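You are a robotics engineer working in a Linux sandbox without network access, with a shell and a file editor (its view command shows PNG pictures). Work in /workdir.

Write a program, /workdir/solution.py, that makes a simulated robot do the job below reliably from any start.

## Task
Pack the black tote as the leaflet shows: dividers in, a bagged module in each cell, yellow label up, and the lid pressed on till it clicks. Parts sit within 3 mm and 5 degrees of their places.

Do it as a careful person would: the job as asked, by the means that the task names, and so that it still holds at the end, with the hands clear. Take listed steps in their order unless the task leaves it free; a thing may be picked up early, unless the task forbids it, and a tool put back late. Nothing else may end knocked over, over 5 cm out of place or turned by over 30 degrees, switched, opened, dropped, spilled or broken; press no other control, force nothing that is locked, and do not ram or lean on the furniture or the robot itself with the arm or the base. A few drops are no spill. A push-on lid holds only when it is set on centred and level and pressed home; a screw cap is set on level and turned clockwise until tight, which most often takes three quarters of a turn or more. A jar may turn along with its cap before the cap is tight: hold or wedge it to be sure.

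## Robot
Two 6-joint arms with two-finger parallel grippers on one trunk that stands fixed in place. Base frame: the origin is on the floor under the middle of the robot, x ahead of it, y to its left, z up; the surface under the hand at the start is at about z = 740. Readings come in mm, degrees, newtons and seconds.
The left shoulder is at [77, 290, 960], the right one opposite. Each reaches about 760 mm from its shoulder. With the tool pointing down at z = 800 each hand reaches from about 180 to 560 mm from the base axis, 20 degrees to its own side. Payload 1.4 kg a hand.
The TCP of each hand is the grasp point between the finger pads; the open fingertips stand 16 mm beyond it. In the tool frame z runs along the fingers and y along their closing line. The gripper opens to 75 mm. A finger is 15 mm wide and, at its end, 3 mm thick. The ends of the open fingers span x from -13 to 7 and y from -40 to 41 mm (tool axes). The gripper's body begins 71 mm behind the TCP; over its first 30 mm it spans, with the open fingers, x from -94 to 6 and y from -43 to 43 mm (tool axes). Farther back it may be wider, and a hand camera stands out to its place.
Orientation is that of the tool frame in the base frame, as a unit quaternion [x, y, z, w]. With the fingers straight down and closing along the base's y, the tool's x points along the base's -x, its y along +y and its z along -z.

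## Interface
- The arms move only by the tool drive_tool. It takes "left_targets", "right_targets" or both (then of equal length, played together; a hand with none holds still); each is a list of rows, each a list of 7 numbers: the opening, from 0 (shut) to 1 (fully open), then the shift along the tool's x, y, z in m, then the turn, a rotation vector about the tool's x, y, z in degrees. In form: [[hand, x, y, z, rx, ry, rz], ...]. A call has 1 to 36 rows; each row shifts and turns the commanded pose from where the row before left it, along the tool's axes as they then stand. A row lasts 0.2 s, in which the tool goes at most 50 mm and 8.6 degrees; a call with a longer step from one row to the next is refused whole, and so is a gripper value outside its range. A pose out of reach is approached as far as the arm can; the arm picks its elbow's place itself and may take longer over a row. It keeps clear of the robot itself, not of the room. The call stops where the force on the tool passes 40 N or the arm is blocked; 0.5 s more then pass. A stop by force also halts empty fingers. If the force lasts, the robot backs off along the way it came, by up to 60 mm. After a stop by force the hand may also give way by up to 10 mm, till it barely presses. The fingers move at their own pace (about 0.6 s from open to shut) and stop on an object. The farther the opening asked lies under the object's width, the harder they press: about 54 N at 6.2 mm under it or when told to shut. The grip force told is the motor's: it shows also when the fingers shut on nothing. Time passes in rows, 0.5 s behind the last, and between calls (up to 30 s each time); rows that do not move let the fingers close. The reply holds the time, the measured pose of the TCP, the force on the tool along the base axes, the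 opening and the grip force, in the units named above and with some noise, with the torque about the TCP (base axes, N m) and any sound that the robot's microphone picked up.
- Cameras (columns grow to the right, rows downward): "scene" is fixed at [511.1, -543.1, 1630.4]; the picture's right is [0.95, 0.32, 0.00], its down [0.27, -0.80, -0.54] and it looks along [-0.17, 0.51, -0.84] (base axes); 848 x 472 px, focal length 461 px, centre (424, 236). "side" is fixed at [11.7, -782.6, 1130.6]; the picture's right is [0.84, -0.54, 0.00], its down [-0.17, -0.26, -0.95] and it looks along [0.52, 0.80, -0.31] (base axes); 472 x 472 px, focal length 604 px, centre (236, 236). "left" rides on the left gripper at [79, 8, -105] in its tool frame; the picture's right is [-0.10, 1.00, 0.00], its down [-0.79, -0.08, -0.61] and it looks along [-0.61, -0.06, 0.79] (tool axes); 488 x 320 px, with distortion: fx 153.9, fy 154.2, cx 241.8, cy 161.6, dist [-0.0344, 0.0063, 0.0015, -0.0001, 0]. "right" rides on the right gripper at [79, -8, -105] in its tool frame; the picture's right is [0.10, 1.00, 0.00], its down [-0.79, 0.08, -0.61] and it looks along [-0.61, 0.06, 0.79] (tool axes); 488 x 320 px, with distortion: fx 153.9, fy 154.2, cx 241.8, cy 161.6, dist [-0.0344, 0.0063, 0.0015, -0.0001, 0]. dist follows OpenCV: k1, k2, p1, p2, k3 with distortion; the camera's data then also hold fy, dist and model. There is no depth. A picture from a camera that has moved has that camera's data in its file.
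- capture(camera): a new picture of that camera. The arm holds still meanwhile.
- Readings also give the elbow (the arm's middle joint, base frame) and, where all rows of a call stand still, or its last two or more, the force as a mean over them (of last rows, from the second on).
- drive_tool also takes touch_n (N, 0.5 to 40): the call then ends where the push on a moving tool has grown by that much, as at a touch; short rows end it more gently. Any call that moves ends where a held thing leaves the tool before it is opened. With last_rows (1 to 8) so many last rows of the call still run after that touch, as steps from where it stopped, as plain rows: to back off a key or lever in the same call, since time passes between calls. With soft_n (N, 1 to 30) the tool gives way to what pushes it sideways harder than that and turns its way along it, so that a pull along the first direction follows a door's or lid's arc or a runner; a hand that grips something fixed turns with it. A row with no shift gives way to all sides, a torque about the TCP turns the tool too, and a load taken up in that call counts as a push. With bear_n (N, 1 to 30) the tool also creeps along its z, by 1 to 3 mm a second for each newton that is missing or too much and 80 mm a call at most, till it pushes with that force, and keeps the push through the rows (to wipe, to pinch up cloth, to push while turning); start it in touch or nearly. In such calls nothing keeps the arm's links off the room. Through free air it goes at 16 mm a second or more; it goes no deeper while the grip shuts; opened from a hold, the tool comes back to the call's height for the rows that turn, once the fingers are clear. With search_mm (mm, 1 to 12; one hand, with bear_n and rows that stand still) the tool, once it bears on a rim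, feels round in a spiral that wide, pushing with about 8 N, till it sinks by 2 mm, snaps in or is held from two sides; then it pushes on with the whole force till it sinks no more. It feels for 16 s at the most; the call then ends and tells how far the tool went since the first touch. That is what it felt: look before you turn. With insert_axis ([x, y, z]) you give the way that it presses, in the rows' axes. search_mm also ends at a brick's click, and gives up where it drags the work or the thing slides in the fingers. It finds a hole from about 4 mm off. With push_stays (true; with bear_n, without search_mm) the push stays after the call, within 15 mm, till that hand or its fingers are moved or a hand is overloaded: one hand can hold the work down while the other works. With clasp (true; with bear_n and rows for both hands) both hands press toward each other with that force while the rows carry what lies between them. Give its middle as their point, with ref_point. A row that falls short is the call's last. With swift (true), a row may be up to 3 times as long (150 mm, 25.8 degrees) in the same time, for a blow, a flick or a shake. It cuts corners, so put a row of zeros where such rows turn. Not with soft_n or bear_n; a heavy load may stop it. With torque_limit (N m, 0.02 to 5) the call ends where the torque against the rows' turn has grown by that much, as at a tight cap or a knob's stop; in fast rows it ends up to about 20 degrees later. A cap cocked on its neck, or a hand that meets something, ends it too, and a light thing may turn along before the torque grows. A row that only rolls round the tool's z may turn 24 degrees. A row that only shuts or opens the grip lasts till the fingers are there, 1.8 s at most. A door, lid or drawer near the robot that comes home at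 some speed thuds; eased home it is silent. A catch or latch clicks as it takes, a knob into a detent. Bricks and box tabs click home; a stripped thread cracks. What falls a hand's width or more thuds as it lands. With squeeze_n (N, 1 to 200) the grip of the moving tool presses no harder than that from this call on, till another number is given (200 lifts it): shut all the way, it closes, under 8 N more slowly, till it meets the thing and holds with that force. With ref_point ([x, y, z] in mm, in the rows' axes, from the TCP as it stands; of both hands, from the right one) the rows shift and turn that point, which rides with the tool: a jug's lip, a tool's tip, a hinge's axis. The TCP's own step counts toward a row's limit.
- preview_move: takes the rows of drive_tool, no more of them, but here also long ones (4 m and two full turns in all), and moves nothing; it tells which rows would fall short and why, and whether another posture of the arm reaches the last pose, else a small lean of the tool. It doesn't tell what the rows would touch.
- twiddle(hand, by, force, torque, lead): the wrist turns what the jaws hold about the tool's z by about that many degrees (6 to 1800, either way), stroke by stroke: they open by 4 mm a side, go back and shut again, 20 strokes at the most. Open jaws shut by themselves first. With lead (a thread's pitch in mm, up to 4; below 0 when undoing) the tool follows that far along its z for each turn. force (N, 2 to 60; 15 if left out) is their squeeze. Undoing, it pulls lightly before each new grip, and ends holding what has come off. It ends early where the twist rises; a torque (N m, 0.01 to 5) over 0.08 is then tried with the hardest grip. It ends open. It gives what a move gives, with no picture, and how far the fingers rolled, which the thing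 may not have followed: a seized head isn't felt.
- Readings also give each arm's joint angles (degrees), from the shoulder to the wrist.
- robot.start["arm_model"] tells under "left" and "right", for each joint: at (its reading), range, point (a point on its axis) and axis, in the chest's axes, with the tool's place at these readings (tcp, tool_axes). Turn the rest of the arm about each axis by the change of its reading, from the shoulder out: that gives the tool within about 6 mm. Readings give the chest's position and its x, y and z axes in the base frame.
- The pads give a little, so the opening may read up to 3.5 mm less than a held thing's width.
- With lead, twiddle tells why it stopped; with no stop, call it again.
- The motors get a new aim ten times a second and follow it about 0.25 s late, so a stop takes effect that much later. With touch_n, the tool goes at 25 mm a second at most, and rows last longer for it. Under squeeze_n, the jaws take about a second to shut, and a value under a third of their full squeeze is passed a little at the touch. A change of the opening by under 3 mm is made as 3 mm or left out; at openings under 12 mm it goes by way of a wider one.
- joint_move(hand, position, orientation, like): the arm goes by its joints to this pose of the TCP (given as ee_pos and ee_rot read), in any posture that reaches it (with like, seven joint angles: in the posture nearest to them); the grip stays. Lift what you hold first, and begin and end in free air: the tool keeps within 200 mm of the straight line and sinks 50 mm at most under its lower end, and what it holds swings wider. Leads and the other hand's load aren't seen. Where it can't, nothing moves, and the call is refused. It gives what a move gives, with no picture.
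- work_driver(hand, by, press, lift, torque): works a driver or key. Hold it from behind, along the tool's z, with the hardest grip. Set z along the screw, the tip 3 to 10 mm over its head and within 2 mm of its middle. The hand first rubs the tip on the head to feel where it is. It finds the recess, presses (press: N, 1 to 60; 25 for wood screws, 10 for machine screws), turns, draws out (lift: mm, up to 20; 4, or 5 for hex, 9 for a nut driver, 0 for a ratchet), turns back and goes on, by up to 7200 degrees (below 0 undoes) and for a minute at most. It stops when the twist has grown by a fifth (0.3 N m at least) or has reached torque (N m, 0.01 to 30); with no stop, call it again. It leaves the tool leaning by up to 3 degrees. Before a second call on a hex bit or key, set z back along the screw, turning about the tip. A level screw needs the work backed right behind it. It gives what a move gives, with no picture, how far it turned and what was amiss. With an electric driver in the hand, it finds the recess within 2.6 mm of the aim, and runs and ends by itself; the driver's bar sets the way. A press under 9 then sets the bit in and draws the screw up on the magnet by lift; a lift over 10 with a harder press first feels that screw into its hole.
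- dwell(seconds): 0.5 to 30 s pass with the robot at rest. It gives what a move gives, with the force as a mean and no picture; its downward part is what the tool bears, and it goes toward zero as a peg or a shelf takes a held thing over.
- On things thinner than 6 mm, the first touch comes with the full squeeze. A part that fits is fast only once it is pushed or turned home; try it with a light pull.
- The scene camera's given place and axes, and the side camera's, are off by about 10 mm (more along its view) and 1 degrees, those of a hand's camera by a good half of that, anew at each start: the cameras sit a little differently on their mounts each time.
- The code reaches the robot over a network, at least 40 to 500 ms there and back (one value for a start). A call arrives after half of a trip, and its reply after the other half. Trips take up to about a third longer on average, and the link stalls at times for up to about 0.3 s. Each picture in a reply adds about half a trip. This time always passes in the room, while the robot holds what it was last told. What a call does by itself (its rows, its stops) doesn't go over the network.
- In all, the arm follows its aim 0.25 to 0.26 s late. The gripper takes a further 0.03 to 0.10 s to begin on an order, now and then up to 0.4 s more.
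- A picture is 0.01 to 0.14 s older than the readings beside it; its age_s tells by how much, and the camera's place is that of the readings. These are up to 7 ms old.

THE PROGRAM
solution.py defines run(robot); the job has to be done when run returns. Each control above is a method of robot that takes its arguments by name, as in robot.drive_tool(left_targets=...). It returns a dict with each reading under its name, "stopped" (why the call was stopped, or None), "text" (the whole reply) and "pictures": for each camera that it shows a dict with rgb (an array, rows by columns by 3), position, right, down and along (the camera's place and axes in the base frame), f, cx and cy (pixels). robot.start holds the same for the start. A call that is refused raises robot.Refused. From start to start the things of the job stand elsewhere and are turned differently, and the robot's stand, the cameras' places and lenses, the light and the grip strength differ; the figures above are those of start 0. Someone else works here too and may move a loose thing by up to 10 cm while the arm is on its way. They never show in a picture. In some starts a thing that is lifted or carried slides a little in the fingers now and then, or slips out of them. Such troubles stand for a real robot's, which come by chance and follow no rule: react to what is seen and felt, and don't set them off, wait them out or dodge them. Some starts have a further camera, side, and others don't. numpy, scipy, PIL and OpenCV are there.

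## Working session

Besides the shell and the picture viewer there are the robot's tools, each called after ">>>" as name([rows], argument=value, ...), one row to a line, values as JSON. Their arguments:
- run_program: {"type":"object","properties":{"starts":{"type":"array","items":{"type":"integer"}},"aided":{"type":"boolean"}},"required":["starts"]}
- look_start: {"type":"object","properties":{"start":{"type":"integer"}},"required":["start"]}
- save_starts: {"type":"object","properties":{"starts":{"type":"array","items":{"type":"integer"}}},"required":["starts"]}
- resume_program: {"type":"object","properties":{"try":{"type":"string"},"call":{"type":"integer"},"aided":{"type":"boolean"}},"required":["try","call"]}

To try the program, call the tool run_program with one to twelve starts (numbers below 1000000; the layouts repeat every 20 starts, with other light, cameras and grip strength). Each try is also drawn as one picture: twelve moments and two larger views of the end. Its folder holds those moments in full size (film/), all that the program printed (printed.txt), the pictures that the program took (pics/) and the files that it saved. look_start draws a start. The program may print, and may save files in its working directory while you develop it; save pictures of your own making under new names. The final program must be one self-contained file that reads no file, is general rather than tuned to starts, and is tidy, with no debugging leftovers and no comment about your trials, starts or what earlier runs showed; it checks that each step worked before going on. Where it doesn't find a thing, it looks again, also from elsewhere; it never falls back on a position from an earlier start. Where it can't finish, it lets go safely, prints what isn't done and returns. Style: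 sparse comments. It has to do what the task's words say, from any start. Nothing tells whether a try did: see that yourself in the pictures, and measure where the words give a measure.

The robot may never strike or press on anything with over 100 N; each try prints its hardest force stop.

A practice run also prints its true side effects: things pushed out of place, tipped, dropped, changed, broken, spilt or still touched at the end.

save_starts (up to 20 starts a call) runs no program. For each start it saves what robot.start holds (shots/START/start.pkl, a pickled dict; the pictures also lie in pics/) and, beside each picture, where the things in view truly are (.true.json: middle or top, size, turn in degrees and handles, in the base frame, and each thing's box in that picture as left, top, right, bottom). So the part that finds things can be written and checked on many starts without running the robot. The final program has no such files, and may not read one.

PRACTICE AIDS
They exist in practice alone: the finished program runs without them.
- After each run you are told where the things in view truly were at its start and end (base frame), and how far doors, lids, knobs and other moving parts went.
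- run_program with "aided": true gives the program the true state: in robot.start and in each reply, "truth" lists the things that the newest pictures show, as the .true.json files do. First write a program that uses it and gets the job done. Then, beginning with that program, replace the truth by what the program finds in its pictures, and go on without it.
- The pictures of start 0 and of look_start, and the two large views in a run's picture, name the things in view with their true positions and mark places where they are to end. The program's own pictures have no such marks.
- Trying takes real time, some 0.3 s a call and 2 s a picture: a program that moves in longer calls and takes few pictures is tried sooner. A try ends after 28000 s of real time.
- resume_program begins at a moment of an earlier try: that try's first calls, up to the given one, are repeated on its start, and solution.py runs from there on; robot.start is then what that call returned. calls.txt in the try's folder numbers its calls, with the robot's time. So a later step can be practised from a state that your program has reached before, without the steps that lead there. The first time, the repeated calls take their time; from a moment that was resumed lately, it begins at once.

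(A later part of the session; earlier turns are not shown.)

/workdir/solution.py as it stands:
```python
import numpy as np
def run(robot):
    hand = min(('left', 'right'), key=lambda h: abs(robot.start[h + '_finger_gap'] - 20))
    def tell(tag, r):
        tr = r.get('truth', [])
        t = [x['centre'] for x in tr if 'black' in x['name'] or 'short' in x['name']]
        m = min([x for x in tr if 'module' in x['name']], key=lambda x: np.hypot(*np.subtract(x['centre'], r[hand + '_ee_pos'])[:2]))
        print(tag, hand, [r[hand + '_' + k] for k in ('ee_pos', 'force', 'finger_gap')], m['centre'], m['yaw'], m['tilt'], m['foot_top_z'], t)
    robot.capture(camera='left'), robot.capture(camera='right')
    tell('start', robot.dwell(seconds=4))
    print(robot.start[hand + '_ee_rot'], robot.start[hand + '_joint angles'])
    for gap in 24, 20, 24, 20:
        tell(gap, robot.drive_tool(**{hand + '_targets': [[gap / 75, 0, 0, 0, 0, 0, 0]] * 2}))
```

>>> resume_program(try="037_start400", call=451, aided=true)

```text
start 400: the program ran to its end; ended at 789 s after 7 calls; force stops 0; side effects: none; picture: runs/048_start400/film.png
truly, at the start (base frame, mm): short divider middle [426.0, 283.0, 772.0], turned -126.0 degrees; long divider middle [458.0, 261.0, 772.0], turned -126.0 degrees; long divider middle [487.0, 240.0, 772.0], turned -126.0 degrees; long divider middle [516.0, 219.0, 772.0], turned -126.0 degrees; bagged module middle [334.0, -283.0, 774.0], turned -73.0 degrees; bagged module middle [386.0, -267.0, 774.0], turned -73.0 degrees; bagged module middle [437.0, -252.0, 774.0], turned -73.0 degrees; bagged module middle [489.0, -236.0, 774.0], turned -73.0 degrees; bagged module middle [365.0, -383.0, 774.0], turned -73.0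 degrees; bagged module middle [416.0, -367.0, 774.0], turned -73.0 degrees; bagged module middle [468.0, -351.0, 774.0], turned -73.0 degrees; bagged module middle [519.0, -335.0, 774.0], turned -73.0 degrees; blue lid middle [301.0, -58.0, 758.0], turned -95.0 degrees; scrap tray middle [395.0, 650.0, 754.0], turned -93.0 degrees; bag holder middle [427.0, -309.0, 747.0], turned -73.0 degrees; black tote middle [480.0, -20.0, 777.0], turned -90.0 degrees
truly, at the end (base frame, mm): short divider middle [480.0, -20.0, 773.0], turned 180.0 degrees; long divider middle [449.0, -20.0, 773.0], turned 90.0 degrees; long divider middle [511.0, -20.0, 773.0], turned -90.0 degrees; long divider middle [480.0, -20.0, 773.0], turned 90.0 degrees; bagged module middle [433.0, 26.0, 776.0], turned -91.0 degrees; bagged module middle [465.0, 25.0, 776.0], turned -91.0 degrees; bagged module middle [496.0, 25.0, 776.0], turned -91.0 degrees; bagged module middle [527.0, 25.0, 776.0], turned -90.0 degrees; bagged module middle [364.0, -383.0, 774.0], turned -73.0 degrees; bagged module middle [416.0, -367.0, 774.0], turned -73.0 degrees; bagged module middle [468.0, -351.0, 774.0], turned -73.0 degrees; bagged module middle [525.0, -66.0, 776.0], turned -91.0 degrees; blue lid middle [301.0, -58.0, 758.0], turned -95.0 degrees; black tote middle [480.0, -20.0, 777.0], turned -90.0 degrees; tote leaflet middle [738.0, -110.0, 873.0], turned -95.0 degrees; divider holder middle [471.0, 251.0, 751.0], turned -126.0 degrees
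start right [[521.2, -60.8, 838.1], [-0.8, -1.3, -0.3], 20.1] [525.0, -66.0, 800.0] -90.0 0 [771.0, 829.0] [[480.0, -20.0, 773.0], [480.0, -20.0, 777.0]]
[-0.665, 0.722, 0.129, 0.145] [25.4, 56.6, 0.0, 52.7, 58.8, 71.0, -58.0]
24 right [[521.4, -60.7, 838.3], [0.7, 0.1, -0.9], 24.1] [525.0, -66.0, 776.0] -91.0 0 [747.0, 805.0] [[480.0, -20.0, 773.0], [480.0, -20.0, 777.0]]
20 right [[521.4, -61.1, 838.2], [-1.3, -0.1, -0.4], 20.1] [525.0, -66.0, 776.0] -91.0 0 [747.0, 805.0] [[480.0, -20.0, 773.0], [480.0, -20.0, 777.0]]
24 right [[521.5, -61.2, 838.3], [-1.0, 0.0, 0.0], 24.1] [525.0, -66.0, 776.0] -91.0 0 [747.0, 805.0] [[480.0, -20.0, 773.0], [480.0, -20.0, 777.0]]
20 right [[521.7, -61.0, 839.5], [1.4, 0.6, 0.1], 20.1] [525.0, -66.0, 776.0] -91.0 0 [747.0, 805.0] [[480.0, -20.0, 773.0], [480.0, -20.0, 777.0]]
```

>>> resume_program(try="039_start403", call=587, aided=true)

```text
start 403: the program ran to its end; ended at 999 s after 7 calls; force stops 0; side effects: none; picture: runs/049_start403/film.png
truly, at the start (base frame, mm): short divider middle [346.0, 248.0, 772.0], turned -88.0 degrees; long divider middle [385.0, 250.0, 772.0], turned -88.0 degrees; long divider middle [421.0, 251.0, 772.0], turned -88.0 degrees; long divider middle [457.0, 253.0, 772.0], turned -88.0 degrees; bagged module middle [258.0, -309.0, 774.0], turned -82.0 degrees; bagged module middle [311.0, -301.0, 774.0], turned -82.0 degrees; bagged module middle [365.0, -294.0, 774.0], turned -82.0 degrees; bagged module middle [418.0, -286.0, 774.0], turned -82.0 degrees; bagged module middle [273.0, -412.0, 774.0], turned -82.0 degrees; bagged module middle [326.0, -404.0, 774.0], turned -82.0 degrees; bagged module middle [380.0, -397.0, 774.0], turned -82.0 degrees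; bagged module middle [433.0, -389.0, 774.0], turned -82.0 degrees; blue lid middle [247.0, -106.0, 758.0], turned -97.0 degrees; divider holder middle [402.0, 251.0, 751.0], turned -88.0 degrees; black tote middle [430.0, -70.0, 777.0], turned -90.0 degrees; bag holder middle [346.0, -349.0, 747.0], turned -82.0 degrees
truly, at the end (base frame, mm): short divider middle [430.0, -70.0, 773.0], turned 0.0 degrees; long divider middle [398.0, -71.0, 773.0], turned -90.0 degrees; long divider middle [429.0, -71.0, 773.0], turned -90.0 degrees; long divider middle [460.0, -70.0, 773.0], turned -90.0 degrees; bagged module middle [383.0, -25.0, 776.0], turned -90.0 degrees; bagged module middle [413.0, -25.0, 776.0], turned -90.0 degrees; bagged module middle [445.0, -27.0, 776.0], turned -90.0 degrees; bagged module middle [473.0, -26.0, 776.0], turned -91.0 degrees; bagged module middle [383.0, -117.0, 776.0], turned -90.0 degrees; bagged module middle [414.0, -114.0, 776.0], turned -90.0 degrees; bagged module middle [444.0, -115.0, 776.0], turned -90.0 degrees; bagged module middle [476.0, -116.0, 776.0], turned -90.0 degrees; blue lid middle [247.0, -106.0, 758.0], turned -97.0 degrees; black tote middle [430.0, -70.0, 777.0], turned -90.0 degrees; bag holder middle [345.0, -349.0, 747.0], turned -82.0 degrees; tote leaflet middle [656.0, -162.0, 873.0], turned -93.0 degrees
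start right [[381.0, -110.6, 830.7], [-0.7, 0.5, 0.0], 19.9] [383.0, -116.0, 799.0] -90.0 1 [770.0, 829.0] [[430.0, -70.0, 773.0], [430.0, -70.0, 777.0]]
[0.691, 0.723, -0.002, 0.017] [25.1, 25.4, 0.0, 108.3, 45.7, 91.8, 112.5]
24 right [[380.9, -110.4, 830.7], [1.1, 0.0, -0.1], 24.1] [383.0, -117.0, 776.0] -90.0 0 [747.0, 805.0] [[430.0, -70.0, 773.0], [430.0, -70.0, 777.0]]
20 right [[380.8, -110.5, 830.7], [0.0, 0.6, -0.5], 19.9] [383.0, -117.0, 776.0] -90.0 0 [747.0, 805.0] [[430.0, -70.0, 773.0], [430.0, -70.0, 777.0]]
24 right [[380.7, -110.4, 830.6], [-0.8, 0.1, 0.6], 24.1] [383.0, -117.0, 776.0] -90.0 0 [747.0, 805.0] [[430.0, -70.0, 773.0], [430.0, -70.0, 777.0]]
20 right [[380.8, -110.6, 830.6], [0.9, 0.0, -0.3], 19.9] [383.0, -117.0, 776.0] -90.0 0 [747.0, 805.0] [[430.0, -70.0, 773.0], [430.0, -70.0, 777.0]]
```

>>> resume_program(try="039_start418", call=319, aided=true)

```text
start 418: the program ran to its end; ended at 559 s after 7 calls; force stops 0; side effects: none; picture: runs/050_start418/film.png
truly, at the start (base frame, mm): short divider middle [406.0, 212.0, 772.0], turned -100.0 degrees; long divider middle [445.0, 206.0, 772.0], turned -100.0 degrees; long divider middle [480.0, 200.0, 772.0], turned -100.0 degrees; long divider middle [516.0, 194.0, 772.0], turned -100.0 degrees; bagged module middle [354.0, -198.0, 774.0], turned -113.0 degrees; bagged module middle [404.0, -219.0, 774.0], turned -113.0 degrees; bagged module middle [454.0, -240.0, 774.0], turned -113.0 degrees; bagged module middle [503.0, -261.0, 774.0], turned -113.0 degrees; bagged module middle [314.0, -294.0, 774.0], turned -113.0 degrees; bagged module middle [364.0, -315.0, 774.0], turned -113.0 degrees; bagged module middle [413.0, -336.0, 774.0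], turned -113.0 degrees; bagged module middle [463.0, -357.0, 774.0], turned -113.0 degrees; blue lid middle [287.0, -17.0, 758.0], turned -86.0 degrees; bag holder middle [409.0, -278.0, 747.0], turned -113.0 degrees; divider holder middle [461.0, 203.0, 751.0], turned -100.0 degrees; black tote middle [480.0, -20.0, 777.0], turned -90.0 degrees
truly, at the end (base frame, mm): short divider middle [480.0, -20.0, 773.0], turned 0.0 degrees; long divider middle [449.0, -20.0, 773.0], turned -90.0 degrees; long divider middle [480.0, -20.0, 773.0], turned -90.0 degrees; long divider middle [511.0, -20.0, 773.0], turned -90.0 degrees; bagged module middle [526.0, 25.0, 776.0], turned -90.0 degrees; bagged module middle [494.0, 24.0, 776.0], turned -90.0 degrees; bagged module middle [454.0, -240.0, 774.0], turned -113.0 degrees; bagged module middle [503.0, -261.0, 774.0], turned -113.0 degrees; bagged module middle [314.0, -294.0, 774.0], turned -113.0 degrees; bagged module middle [364.0, -315.0, 774.0], turned -113.0 degrees; bagged module middle [413.0, -336.0, 774.0], turned -113.0 degrees; bagged module middle [463.0, -357.0, 774.0], turned -113.0 degrees; blue lid middle [287.0, -17.0, 758.0], turned -86.0 degrees; black tote middle [480.0, -20.0, 777.0], turned -90.0 degrees; divider holder middle [461.0, 203.0, 751.0], turned -100.0 degrees; tote leaflet middle [738.0, -134.0, 873.0], turned -97.0 degrees
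start right [[493.5, 28.3, 825.4], [-1.1, 0.2, 0.1], 20.2] [495.0, 24.0, 790.0] -90.0 1 [761.0, 820.0] [[480.0, -20.0, 773.0], [480.0, -20.0, 777.0]]
[-0.67, 0.7, 0.176, 0.174] [33.5, 59.8, 0.0, 50.7, 52.4, 66.7, -50.4]
24 right [[493.5, 28.8, 825.1], [-2.8, -2.1, 0.4], 24.2] [494.0, 24.0, 776.0] -90.0 0 [747.0, 805.0] [[480.0, -20.0, 773.0], [480.0, -20.0, 777.0]]
20 right [[494.2, 29.1, 825.2], [1.0, 0.8, 0.9], 20.2] [494.0, 24.0, 776.0] -90.0 0 [747.0, 805.0] [[480.0, -20.0, 773.0], [480.0, -20.0, 777.0]]
24 right [[493.7, 27.9, 823.5], [2.9, 2.1, -0.6], 24.2] [494.0, 24.0, 776.0] -90.0 0 [747.0, 805.0] [[480.0, -20.0, 773.0], [480.0, -20.0, 777.0]]
20 right [[493.9, 29.5, 824.7], [-1.0, -1.0, 0.0], 20.2] [494.0, 24.0, 776.0] -90.0 0 [747.0, 805.0] [[480.0, -20.0, 773.0], [480.0, -20.0, 777.0]]
```

```bash
cd /workdir && cp tmp/solution_037.py solution.py
```

```text
(no output)
```

```bash
cd /workdir && md5sum solution.py tmp/solution_037.py && wc -l solution.py src/* && cat final.sh build.sh && ls runs | tail -30
```

```text
e4d68642aab7b4acb8c8056e44a506ec  solution.py
e4d68642aab7b4acb8c8056e44a506ec  tmp/solution_037.py
  1744 solution.py
    78 src/a_head.py
    46 src/b_kinematics.py
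    74 src/c_shapes.py
    53 src/c_things.py
   301 src/d_vision.py
   146 src/e_belief.py
   193 src/f_arm.py
   236 src/g_scene.py
   170 src/h_planning.py
   474 src/i_job.py
  3515 total
#!/bin/bash
cd /workdir; cat src/*.py | grep -v '# dev$' | python3 -c "
import re,sys
sys.stdout.write(re.sub(r'\n{4,}', '\n\n\n', sys.stdin.read()))" > solution.py
python3 -c "import solution"; python3 -m pyflakes solution.py 2>/dev/null; wc -l solution.py
#!/bin/bash
cd /workdir; cat src/*.py > solution.py
if [ -n "$1" ]; then cat dev/rec.py "$@" >> solution.py; fi
python3 -c "import solution"
037_start402
037_start406
037_start408
037_start414
037_start417
038_start401
038_start409
038_start411
038_start412
038_start415
038_start419
039_start403
039_start404
039_start405
039_start407
039_start410
039_start413
039_start416
039_start418
040_start403
041_start403
042_start403
043_start403
044_start410
045_start409
046_start408
047_start400
048_start400
049_start403
050_start418
```

```bash
cd /workdir && cat src/i_job*
```

```text
# ---------------------------------------------------------------- the job

class Setback(Exception):
    """A step went wrong in a way that another try may mend."""


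class Trouble(Exception):
    """Something that another try does not mend."""


class Packer:
    CLEAR = RIM + 18  # a part's underside over the tote

    def __init__(self, robot):
        self.scene = Scene(robot)
        self.robot = robot  # dev
        self.arms, self.watcher, self.views = self.scene.arms, None, []
        self.setbacks, self.failed = 0, []

    # moving

    def mind_grips(self):
        for part in [arm.held for arm in self.arms if arm.held and not arm.holds(arm.width)]:
            self.scene.lose(part)
            raise Setback(f'the {part.name} slipped out')

    def move(self, arm, *goals, **options):
        stop = arm.go(*goals, **options)
        self.mind_grips()
        return stop

    def travel(self, arm, goal, **options):
        """Goes to a pose by way of a height that clears all that is on the table."""
        for margin in 0.5, 5:
            over = [shift(z=max(0, self.scene.top + 20 - arm.lowest(T))) @ T for T in (arm.T, goal)]
            if not self.move(arm, *over, goal, margin=margin, **options):
                return
        raise Setback(f'the {arm.hand} arm was stopped on its way')

    def park(self, arm):
        goal = shift(220, 400 * arm.side, 980) @ DOWN
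        if arm is self.watcher:
            self.watcher = None
        if np.linalg.norm(arm.T[:3, 3] - goal[:3, 3]) > 40:
            self.travel(arm, goal)

    # looking

    def look(self, *arms, loose=None):
        """Corrects what is known by new pictures, unless a loose thing shows in them to have been moved."""
        arms[0].rest()
        self.mind_grips()
        self.views = [arm.picture() for arm in arms if arm]
        if loose and self.scene.displaced(self.views[0], loose):
            self.scene.forget(loose)
            raise Setback(f'the {loose.name} has been moved')
        return traced(self, self.scene.read(self.views))  # dev
        return self.scene.read(self.views)

    def viewpoints(self, spot, height=360):
        """Hands and poses from which a camera looks down on a spot, the best first."""
        options = []
        for arm, swing in itertools.product(self.arms, (0, 35, -35)):
            heading = np.degrees(np.arctan2(spot[1] - 300 * arm.side, spot[0] - 60)) + swing
            for pitch in range(-8, 40, 4):
                eye = shift(*spot[:2], TABLE + height) @ turn(z=heading) @ shift(x=(30 - height) * np.tan(np.radians(pitch + 17)))
                goal = eye @ turn(y=-pitch) @ DOWN @ shift(*-arm.mount[:3, 3])
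                if arm.margin(goal) > 12 and not arm.held:
                    options.append((pitch + abs(swing) - 0.05 * spot[1] * arm.side, arm, goal))
                    break
        return [option[1:] for option in sorted(options, key=cheapest)]

    def visit(self, arm, goal):
        self.park(arm.other)
        self.travel(arm, shift(z=max(0, 930 - arm.T[2, 3])) @ arm.T)
        arm.opening, self.watcher = 0.2, None
        self.travel(arm, goal)
        return self.look(arm)

    def find(self, base, spot):
        """Searches for a thing that stands on the table: about this spot first, then all over."""
        self.scene.forget(base)
        for k, start in enumerate([spot, spot, (430, 0), (430, 260), (430, -260), (260, 0), (300, 330), (300, -330)]):
            for _ in range(2):
                options = [] if start is None else self.viewpoints(start)
                if options:
                    self.visit(*options[k % 2 % len(options)])
                    start = self.scene.search(self.views[0], base)
                if base in self.scene.known:
                    return
        raise Trouble(f'the {base.name} is not to be seen')

    def locate(self, part):
        """Searches for a part that has fallen or been moved: about where it was, then all over."""
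        scene = self.scene
        for spot, height in (part.last_seen, 260), (part.last_seen, 360), ((430, 0), 360), ((430, 280), 360), ((430, -280), 360):
            views = []
            for offset in (0, -100), (-20, 0), (70, 0), (0, 100):
                for arm, goal in self.viewpoints(np.add(spot, offset), height)[:1]:
                    self.visit(arm, goal)
                    views.append(self.views[0].kept())
            if len(views) > 1 and scene.retrieve(views, part, spot, height - 120):
                break
        else:
            return
        for (parts, seat), flip in itertools.product(self.steps(), FLIPS):
            off = twist(inv(scene.tote.T @ seat @ flip) @ part.T)
            if part in parts and part is not scene.lid and np.abs(off).max() < 6 and off[2] < 3.5 and not self.taken(seat):
                scene.lodge(part, scene.tote, inv(scene.tote.T) @ part.T, part.play)

    def survey(self):
        scene = self.scene
        if scene.known: return  # dev
        for arm in self.arms:
            views = []
            for x, y, yaw in (260, 200, 0), (230, 300, 35), (300, 230, -25), (220, 330, 10):
                arm.go(shift(x, y * arm.side, 950) @ turn(z=yaw * arm.side) @ turn(y=15) @ DOWN)
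                arm.rest()
                views.append(arm.picture())
                if len(views) > 1 and arm.find_fingers(views):
                    break
            else:
                raise Trouble(f'the {arm.hand} camera does not show its fingers')
        self.find(scene.nest, (480, -20))
        x, y = scene.nest.T[:2, 3]
        for base, spot in (scene.lid, (x - 180, y - 10)), (scene.bag_holder, (x - 50, y - 280)), (scene.card_holder, (x - 30, y + 270)):
            self.find(base, spot)

    def recover(self):
        """Finds again what has been lost from sight."""
        scene = self.scene
        for thing in scene.all:
            if thing not in scene.known:
                if getattr(thing, 'last_seen', None) is not None:
                    self.locate(thing)
                elif thing.parent is None:
                    self.find(thing, thing.T[:2, 3])

    def watch(self, arm, spot, busy, bearings=(25, 15, 35, 45)):
        """Stands a hand where its camera sees a spot from the side, clear of the other hand's poses."""
        other, options = np.vstack([apply(T, CORE) for T in busy]), []
        for distance, bearing, pitch in itertools.product(range(250, 391, 20), bearings, (15, 5, 28, -5)):
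            eye = shift(*spot[:2], 960) @ turn(z=-bearing * arm.side) @ shift(x=-distance)
            goal = eye @ turn(z=45 * arm.side) @ turn(y=-pitch) @ DOWN @ shift(*-arm.mount[:3, 3])
            berth = np.linalg.norm(apply(goal, CORE)[:, None] - other, axis=2).min()
            options.append((-min(arm.margin(goal), 6) - 0.3 * min(berth, 150 + 15 * (self.setbacks % 4)), goal))
        arm.opening = 0.2
        self.travel(arm, min(options, key=cheapest)[1])
        self.watcher = arm

    # fetching

    def sight(self, arm, part):
        """Makes sure that a part is where it is thought to be and, after a mishap, that its neighbours are."""
        scene, base = self.scene, part.parent or part
        loose = base if base in scene.colours and self.setbacks % 2 == 0 else None
        found = self.look(arm, loose=loose)
        log('at part', tuple(found[part]), part.T[:3, 3])  # dev
        if share(found[part]) < 0.4:
            if loose and share(found[base]) < 0.4:
                scene.forget(base)
            else:
                scene.lose(part)
            raise Setback(f'the {part.name} is not where it was')
        for other in scene.known if self.setbacks % 2 else ():
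            if other.solids[0].colour == part.colour and other.parent is not scene.tote and found[other][1] > 50 and share(found[other]) < 0.3:
                scene.lose(other)
                raise Setback(f'a {other.name} has been knocked')

    def seize(self, arm, part, grip, goal):
        """Shuts the fingers on a part. Draws them back if they have not met it."""
        opening, edgewise = 75 * arm.opening, part.thickness < 8 < grip.width
        if arm.settle(goal @ shift(z=3 * edgewise), 1.3) < 8:
            arm.grip(0, squeeze_n=15 if edgewise else part.squeeze)
            log('gripped', arm.gap, arm.reply[arm.hand + '_finger_force'], arm.force, twist(inv(arm.T) @ part.T @ grip.pose))  # dev
            if arm.holds(grip.width):
                return True
            arm.grip(opening)
        arm.go(arm.T @ shift(z=-40), step=20)
        return False

    def pick(self, arm, part, grip, spare, meanwhile):
        def over(back, pivot=grip.pose[2, 3]):
            return leaned(arm, shift(*back * outward) @ part.T, grip.pose, pivot)[0]

        lodged = part.parent is not None
        outward = part.T[:3, 2] if lodged else -(part.T @ grip.pose)[:3, 2]
        arm.opening = min(grip.width + spare, 75) / 75
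        self.failed.append((arm, over(0)))
        self.travel(arm, over(50))
        meanwhile()
        self.sight(arm, part)
        arm.go(over(part.depth + 8), step=15)
        self.sight(arm, part)
        arm.settle(over(part.depth + 8), spare / 5)
        arm.go(over(0), step=8)
        # a leaning hand tips a standing module over its foot, so that it comes to lie flat between the fingers
        if not self.seize(arm, part, grip, over(0, 0) if part.parent is self.scene.bag_holder else over(0)):
            self.scene.lose(part)
            raise Setback(f'the fingers missed the {part.name}')
        self.failed.pop()
        self.scene.take(part, arm, grip.pose, grip.width)
        if not lodged and part.thickness < 8 and part.T[2, 2] > 0.95:  # aslant, it would jam between the holder's posts
            self.move(arm, self.aim(arm, squared(part.T)), step=10, rest=1)
        out = part.T @ shift(z=20) if lodged else shift(z=20) @ part.T
        self.move(arm, *[self.aim(arm, place) for place in (out, shift(z=max(0, self.CLEAR - out[2, 3])) @ out)], step=20)

    def hand_over(self, giver, grip):
        part, taker = giver.held, giver.other
        self.park(taker)
        self.travel(giver, meeting(giver, giver.grip_now, grip) @ inv(part.place))
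        taker.opening = grip.opening / 75
        aside = max((shift(y=y, z=-80) for y in (120, -120)), key=lambda offset: taker.margin(part.T @ grip.pose @ offset))
        for offsets, step in ([aside], 40), ([shift(z=-80), shift(z=-35)], 20), ([np.eye(4)], 8):
            stop = taker.go(*[part.T @ grip.pose @ offset for offset in offsets], step=step)
            found = self.look(giver, taker)
            log('meet', stop, tuple(found[part]), twist(inv(taker.T) @ part.T @ grip.pose))  # dev
            if stop or share(found[part]) < 0.3:
                taker.go(part.T @ grip.pose @ shift(z=-90), step=20)
                raise Setback('the hands did not meet')
        if not self.seize(taker, part, grip, part.T @ grip.pose):
            raise Setback(f'the {taker.hand} hand missed the {part.name}')
        opening = giver.grip_now.opening
        self.scene.take(part, taker, grip.pose, grip.width)
        giver.grip(opening)
        giver.go(giver.T @ shift(z=-70), step=20)
        self.park(giver)

    def aim(self, arm, place, pivot=0):
        return leaned(arm, place, inv(arm.held.place), pivot)[0]

    def plan(self, parts, seat):
        """A route for one of these parts, and how far to open for it. Fallen ones come first; at last a finger may edge its way in."""
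        at_hand = [part for part in parts if part in self.scene.known]
        fallen = [part for part in at_hand if part.parent is None]
        for some, spare, least in (fallen, 21, 2), (at_hand, 21, 2), (at_hand, 8, 1), (at_hand, 8, -6):
            route = some and Planner(self.scene, some, seat, self.watcher, self.failed, spare, least).route()
            if route:
                return route, spare
        raise Trouble(f'the {parts[0].name} is {"out of reach" if at_hand else "lost"}')

    def fetch(self, parts, seat):
        """Brings one of these parts over a seat, in view of the other hand. Gives the arm, and the seat turned to suit."""
        scene, watching = self.scene, False
        for _ in range(5):
            parts = [arm.held for arm in self.arms if arm.held] or parts
            route, spare = self.plan(parts, seat)
            _, part, ((arm, grip), *later), k = route
            log('plan', part.name, route[0], *[(a.hand, g.pose[:3, 3], twist(g.pose @ DOWN)[3:]) for a, g in route[2]])  # dev
            goal = scene.tote.T @ seat @ FLIPS[k]
            busy = [leaned(arm, raised(goal, z), grip.pose)[0] for z in (self.CLEAR, RIB_TOP, goal[2, 3])]
            if not arm.held:
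                watching = not later and (part.T - goal)[1, 3] * arm.side > 150
                if not watching or self.watcher is not arm.other:
                    self.park(arm.other)
                if self.watcher is arm:
                    self.park(arm)
                self.pick(arm, part, grip, spare, lambda: watching and self.watch(arm.other, goal[:3, 3], busy))
            elif later:
                self.hand_over(arm, later[0][1])
                watching = False
            if arm.held and not later:
                if not watching:
                    self.park(arm.other)
                self.travel(arm, self.aim(arm, raised(goal, self.CLEAR)), step=30)
                if not watching:
                    self.watch(arm.other, goal[:3, 3], busy)
                return arm, seat @ FLIPS[k]
        raise Setback(f'the {parts[0].name} does not get into a hand that can place it')

    # placing

    def check(self, arm):
        """Makes sure that the held part and the tote are both seen."""
        scene, part = self.scene, arm.held
        for _ in range(2):
            found = self.look(arm, self.watcher)
            log('held', tuple(found[part]), tuple(found[scene.tote]), 'in tote', twist(inv(scene.tote.T) @ part.T))  # dev
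            tote_seen = share(found[scene.tote]) > 0.5 or part is scene.lid
            if tote_seen and share(found[part]) > 0.4:
                return
            self.move(arm, shift(z=6) @ arm.T)
        if not tote_seen:
            scene.forget(scene.nest)
        raise Setback(f'the {part.name} and the tote are not seen together')

    def steer(self, arm, seat, z):
        """The tool's pose with the held part above its seat. A leaning module points at it, as far as its cell lets it."""
        sunk = max(0, CARD_TOP - z)
        pointing = np.maximum(sunk - 3.6 / np.sin(np.radians(np.abs(LEANS) + 0.01)), -min(sunk, 10))
        return self.aim(arm, raised(self.scene.tote.T @ seat, z), pointing if arm.held in self.scene.modules else sunk / 2)

    def miss(self, arm, seat, z):
        part = arm.held
        miss = twist(inv(part.T) @ self.steer(arm, seat, z) @ part.place)
        log('  cen', miss)  # dev
        return np.linalg.norm(miss * [1, 1, 0.5, 0.3, 0.3, part.length / 115])

    def line_up(self, arm, seat, within, heights):
        """Brings the held part straight above its seat, between two heights, till a look bears that out."""
        def height():
            return np.clip(arm.held.T[2, 3], *heights)

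        for looks in range(5):
            for _ in range(5):
                if self.miss(arm, seat, height()) < within:
                    break
                self.move(arm, self.steer(arm, seat, height() - arm.behind), rest=2, gain=(0.6, 0.6, 0))
            self.check(arm)
            if self.miss(arm, seat, height()) < within + 0.15 * (1 + looks):
                break

    def lower(self, arm, seat, z, stride=6):
        """Lowers the held part step by step, steering it. Tells whether it got there."""
        part = arm.held
        for _ in range(50):
            if part.T[2, 3] < z + 1.5:
                return True
            aim = part.T[2, 3] - arm.behind - np.clip(part.T[2, 3] - z, 2, stride)
            stop = self.move(arm, self.steer(arm, seat, aim), step=stride / 2 + 1, gain=(0.35, 0.35, 0))
            log('  low', twist(inv(self.scene.tote.T @ seat) @ part.T), arm.force, arm.behind)  # dev
            if stop or arm.behind > 16:
                break
        self.move(arm, arm.T, gain=(0, 0, 0))
        return False

    def insert(self, parts, seat):
        scene = self.scene
        arm, seat = self.fetch(parts, seat)
        part = arm.held
        gap, spare = (24, 5.5) if part in scene.modules else (11, 3)
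        self.check(arm)
        self.lower(arm, seat, RIM + 4, 8)
        self.line_up(arm, seat, 0.8 if part.thickness < 8 else 1.5, (RIM, RIM + 12))
        if not self.lower(arm, seat, CARD_TOP - 12):
            self.move(arm, self.aim(arm, raised(part.T, RIM + 8)), step=20)
            raise Setback(f'the {part.name} does not go in')
        self.check(arm)
        end = spare + next(z for z in np.arange(FLOOR - 2, RIM + 60) if room(scene, self.steer(arm, seat, z), gap + 3) > 0.5)
        if not self.lower(arm, seat, end):
            end = part.T[2, 3] + 3
        if part in scene.modules:
            self.line_up(arm, seat, 0.65, (end - 1, end + 1.5))
        log('release', end, twist(inv(scene.tote.T @ seat) @ part.T), arm.force, room(scene, arm.T, gap))  # dev
        arm.grip(gap)
        log('opened', arm.gap, twist(inv(scene.tote.T @ seat) @ part.T))  # dev
        if arm.gap < gap - 1.2:
            arm.grip(gap - 3.1)
        grasp, held = inv(part.place), part.T
        scene.lodge(part, scene.tote, seat, part.play)
        arm.go(leaned(arm, shift(z=25) @ held, grasp, part.height)[0], step=12)
        arm.opening = 0.6 if room(scene, arm.T, 45) > 3 else arm.opening
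        arm.go(leaned(arm, raised(held, max(RIM - 15, held[2, 3] + 28)), grasp, part.height)[0], step=20)
        self.look(arm, self.watcher)
        found = scene.landed(self.views, part)
        trace(self, found, True)  # dev
        off = twist(inv(seat) @ part.place)
        log('PLACED', part.name, tuple(found[part]), off)  # dev
        if share(found[part]) < 0.25 or off[2] > 3.5:
            scene.lose(part)
            raise Setback(f'the {part.name} is not seen in its seat')

    def close(self, seat):
        scene, lid = self.scene, self.scene.lid
        arm, seat = self.fetch([lid], seat)
        arm.clicked = False
        for _ in range(3):
            self.check(arm)
            self.lower(arm, seat, RIM + 5, 6)
            for bearings in (80, 70, 90), (25, 15, 35, 45):
                self.watch(arm.other, lid.centre, [arm.T], bearings)
                self.line_up(arm, seat, 0.6, (RIM + 3, RIM + 10))
            self.lower(arm, seat, RIM - 12, 4)
            self.check(arm)
            if lid.T[2, 3] < RIM - 3:
                break
            self.move(arm, self.aim(arm, raised(lid.T, RIM + 10)), step=10)
        else:
            raise Setback('the lid does not go over the rim')
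        rest = arm.T
        for depth in range(12, 160, 6):
            stop = arm.go(shift(z=-depth) @ rest, step=6, gain=(0, 0, 0))
            log('press', stop, twist(inv(scene.tote.T @ seat) @ lid.T), arm.force)  # dev
            if stop or arm.force[2] > 37 or arm.clicked:
                break
        arm.go(shift(z=-3) @ rest, step=10)
        if not arm.clicked:
            raise Setback('the lid did not click')
        arm.grip(30)
        scene.lodge(lid, scene.tote, seat, lid.play)
        arm.go(shift(z=45) @ rest, step=20)
        found = self.look(arm, self.watcher)
        log('LID', arm.clicked, tuple(found[lid]), twist(inv(seat) @ lid.place))  # dev
        if share(found[lid]) < 0.3:
            scene.lose(lid)
            raise Trouble('the lid clicked, but is not seen on the tote')

    # the whole

    def taken(self, seat):
        return any(np.linalg.norm((part.place - seat)[:3, 3]) < 10 and abs(part.place[:3, 0] @ seat[:3, 0]) > 0.9
                   for part in self.scene.contents(self.scene.tote))

    def steps(self):
        scene, floor = self.scene, shift(z=FLOOR - TABLE)
        yield [scene.short], floor @ turn(z=90)
        for y in -31, 0, 31:
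            yield scene.longs, floor @ shift(y=y)
        for side, y in itertools.product((1, -1), (-46.5, -15.5, 15.5, 46.5)):  # an outer cell has a rib in its inner corner
            yield scene.modules, floor @ shift(side * (45.1 if abs(y) > 31 else 44.5), y)
        yield [scene.lid], shift(z=62)

    def pack(self):
        scene = self.scene
        self.survey()
        for parts, seat in self.steps():
            self.setbacks, self.failed = 0, []
            while not self.taken(seat):
                try:
                    self.recover()
                    if parts[0] is scene.lid:
                        self.close(seat)
                    elif not self.taken(seat):
                        self.insert([part for part in parts if part.parent is not scene.tote], seat)
                    snapshot(self)  # dev
                except Setback as setback:
                    log('SETBACK', setback)  # dev
                    self.setbacks += 1
                    if self.setbacks == 12:
                        raise Trouble(setback) from None
                    print(f'{setback}; trying again')

    def let_go(self, arm):
        """Sets what a hand holds down on the freest patch of the table."""
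        others = np.array([thing.T[:2, 3] for thing in self.scene.known if thing is not arm.held])
        spots = corners(range(-200, 41, 40), range(-440, 441, 40), (0,)) + self.scene.nest.T[:3, 3] * [1, 1, 0]
        low = shift(*-arm.held.centre[:2], TABLE + 3 - arm.lowest(arm.T)) @ arm.T

        def freedom(spot):
            return min(np.linalg.norm(others - spot[:2], axis=1).min(), 220) + 10 * min(arm.margin(shift(*spot) @ low), 3)

        self.park(arm.other)
        self.travel(arm, shift(*max(spots, key=freedom)) @ low, step=20)
        arm.grip(min(arm.width + 25, 75))
        self.scene.lose(arm.held)
        arm.go(arm.T @ shift(z=-40), step=20)

    def leave(self):
        """Empties the hands and takes them clear of the tote."""
        for arm in sorted(self.arms, key=lambda arm: not arm.held):
            with contextlib.suppress(Setback):
                if arm.held:
                    self.let_go(arm)
            with contextlib.suppress(Setback):
                self.park(arm)

    def report(self):
        missing = collections.Counter(parts[0].name for parts, seat in self.steps() if not self.taken(seat))
        if missing:
            print('Not in place:', ', '.join(f'{count} x {name}' for name, count in missing.items()))
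        else:
            print('The tote is packed and its lid has clicked.')


def run(robot):
    packer = Packer(robot)
    try:
        packer.pack()
    except Exception as trouble:
        print(f'Cannot go on: {trouble}')
    packer.report()
    packer.leave()
```

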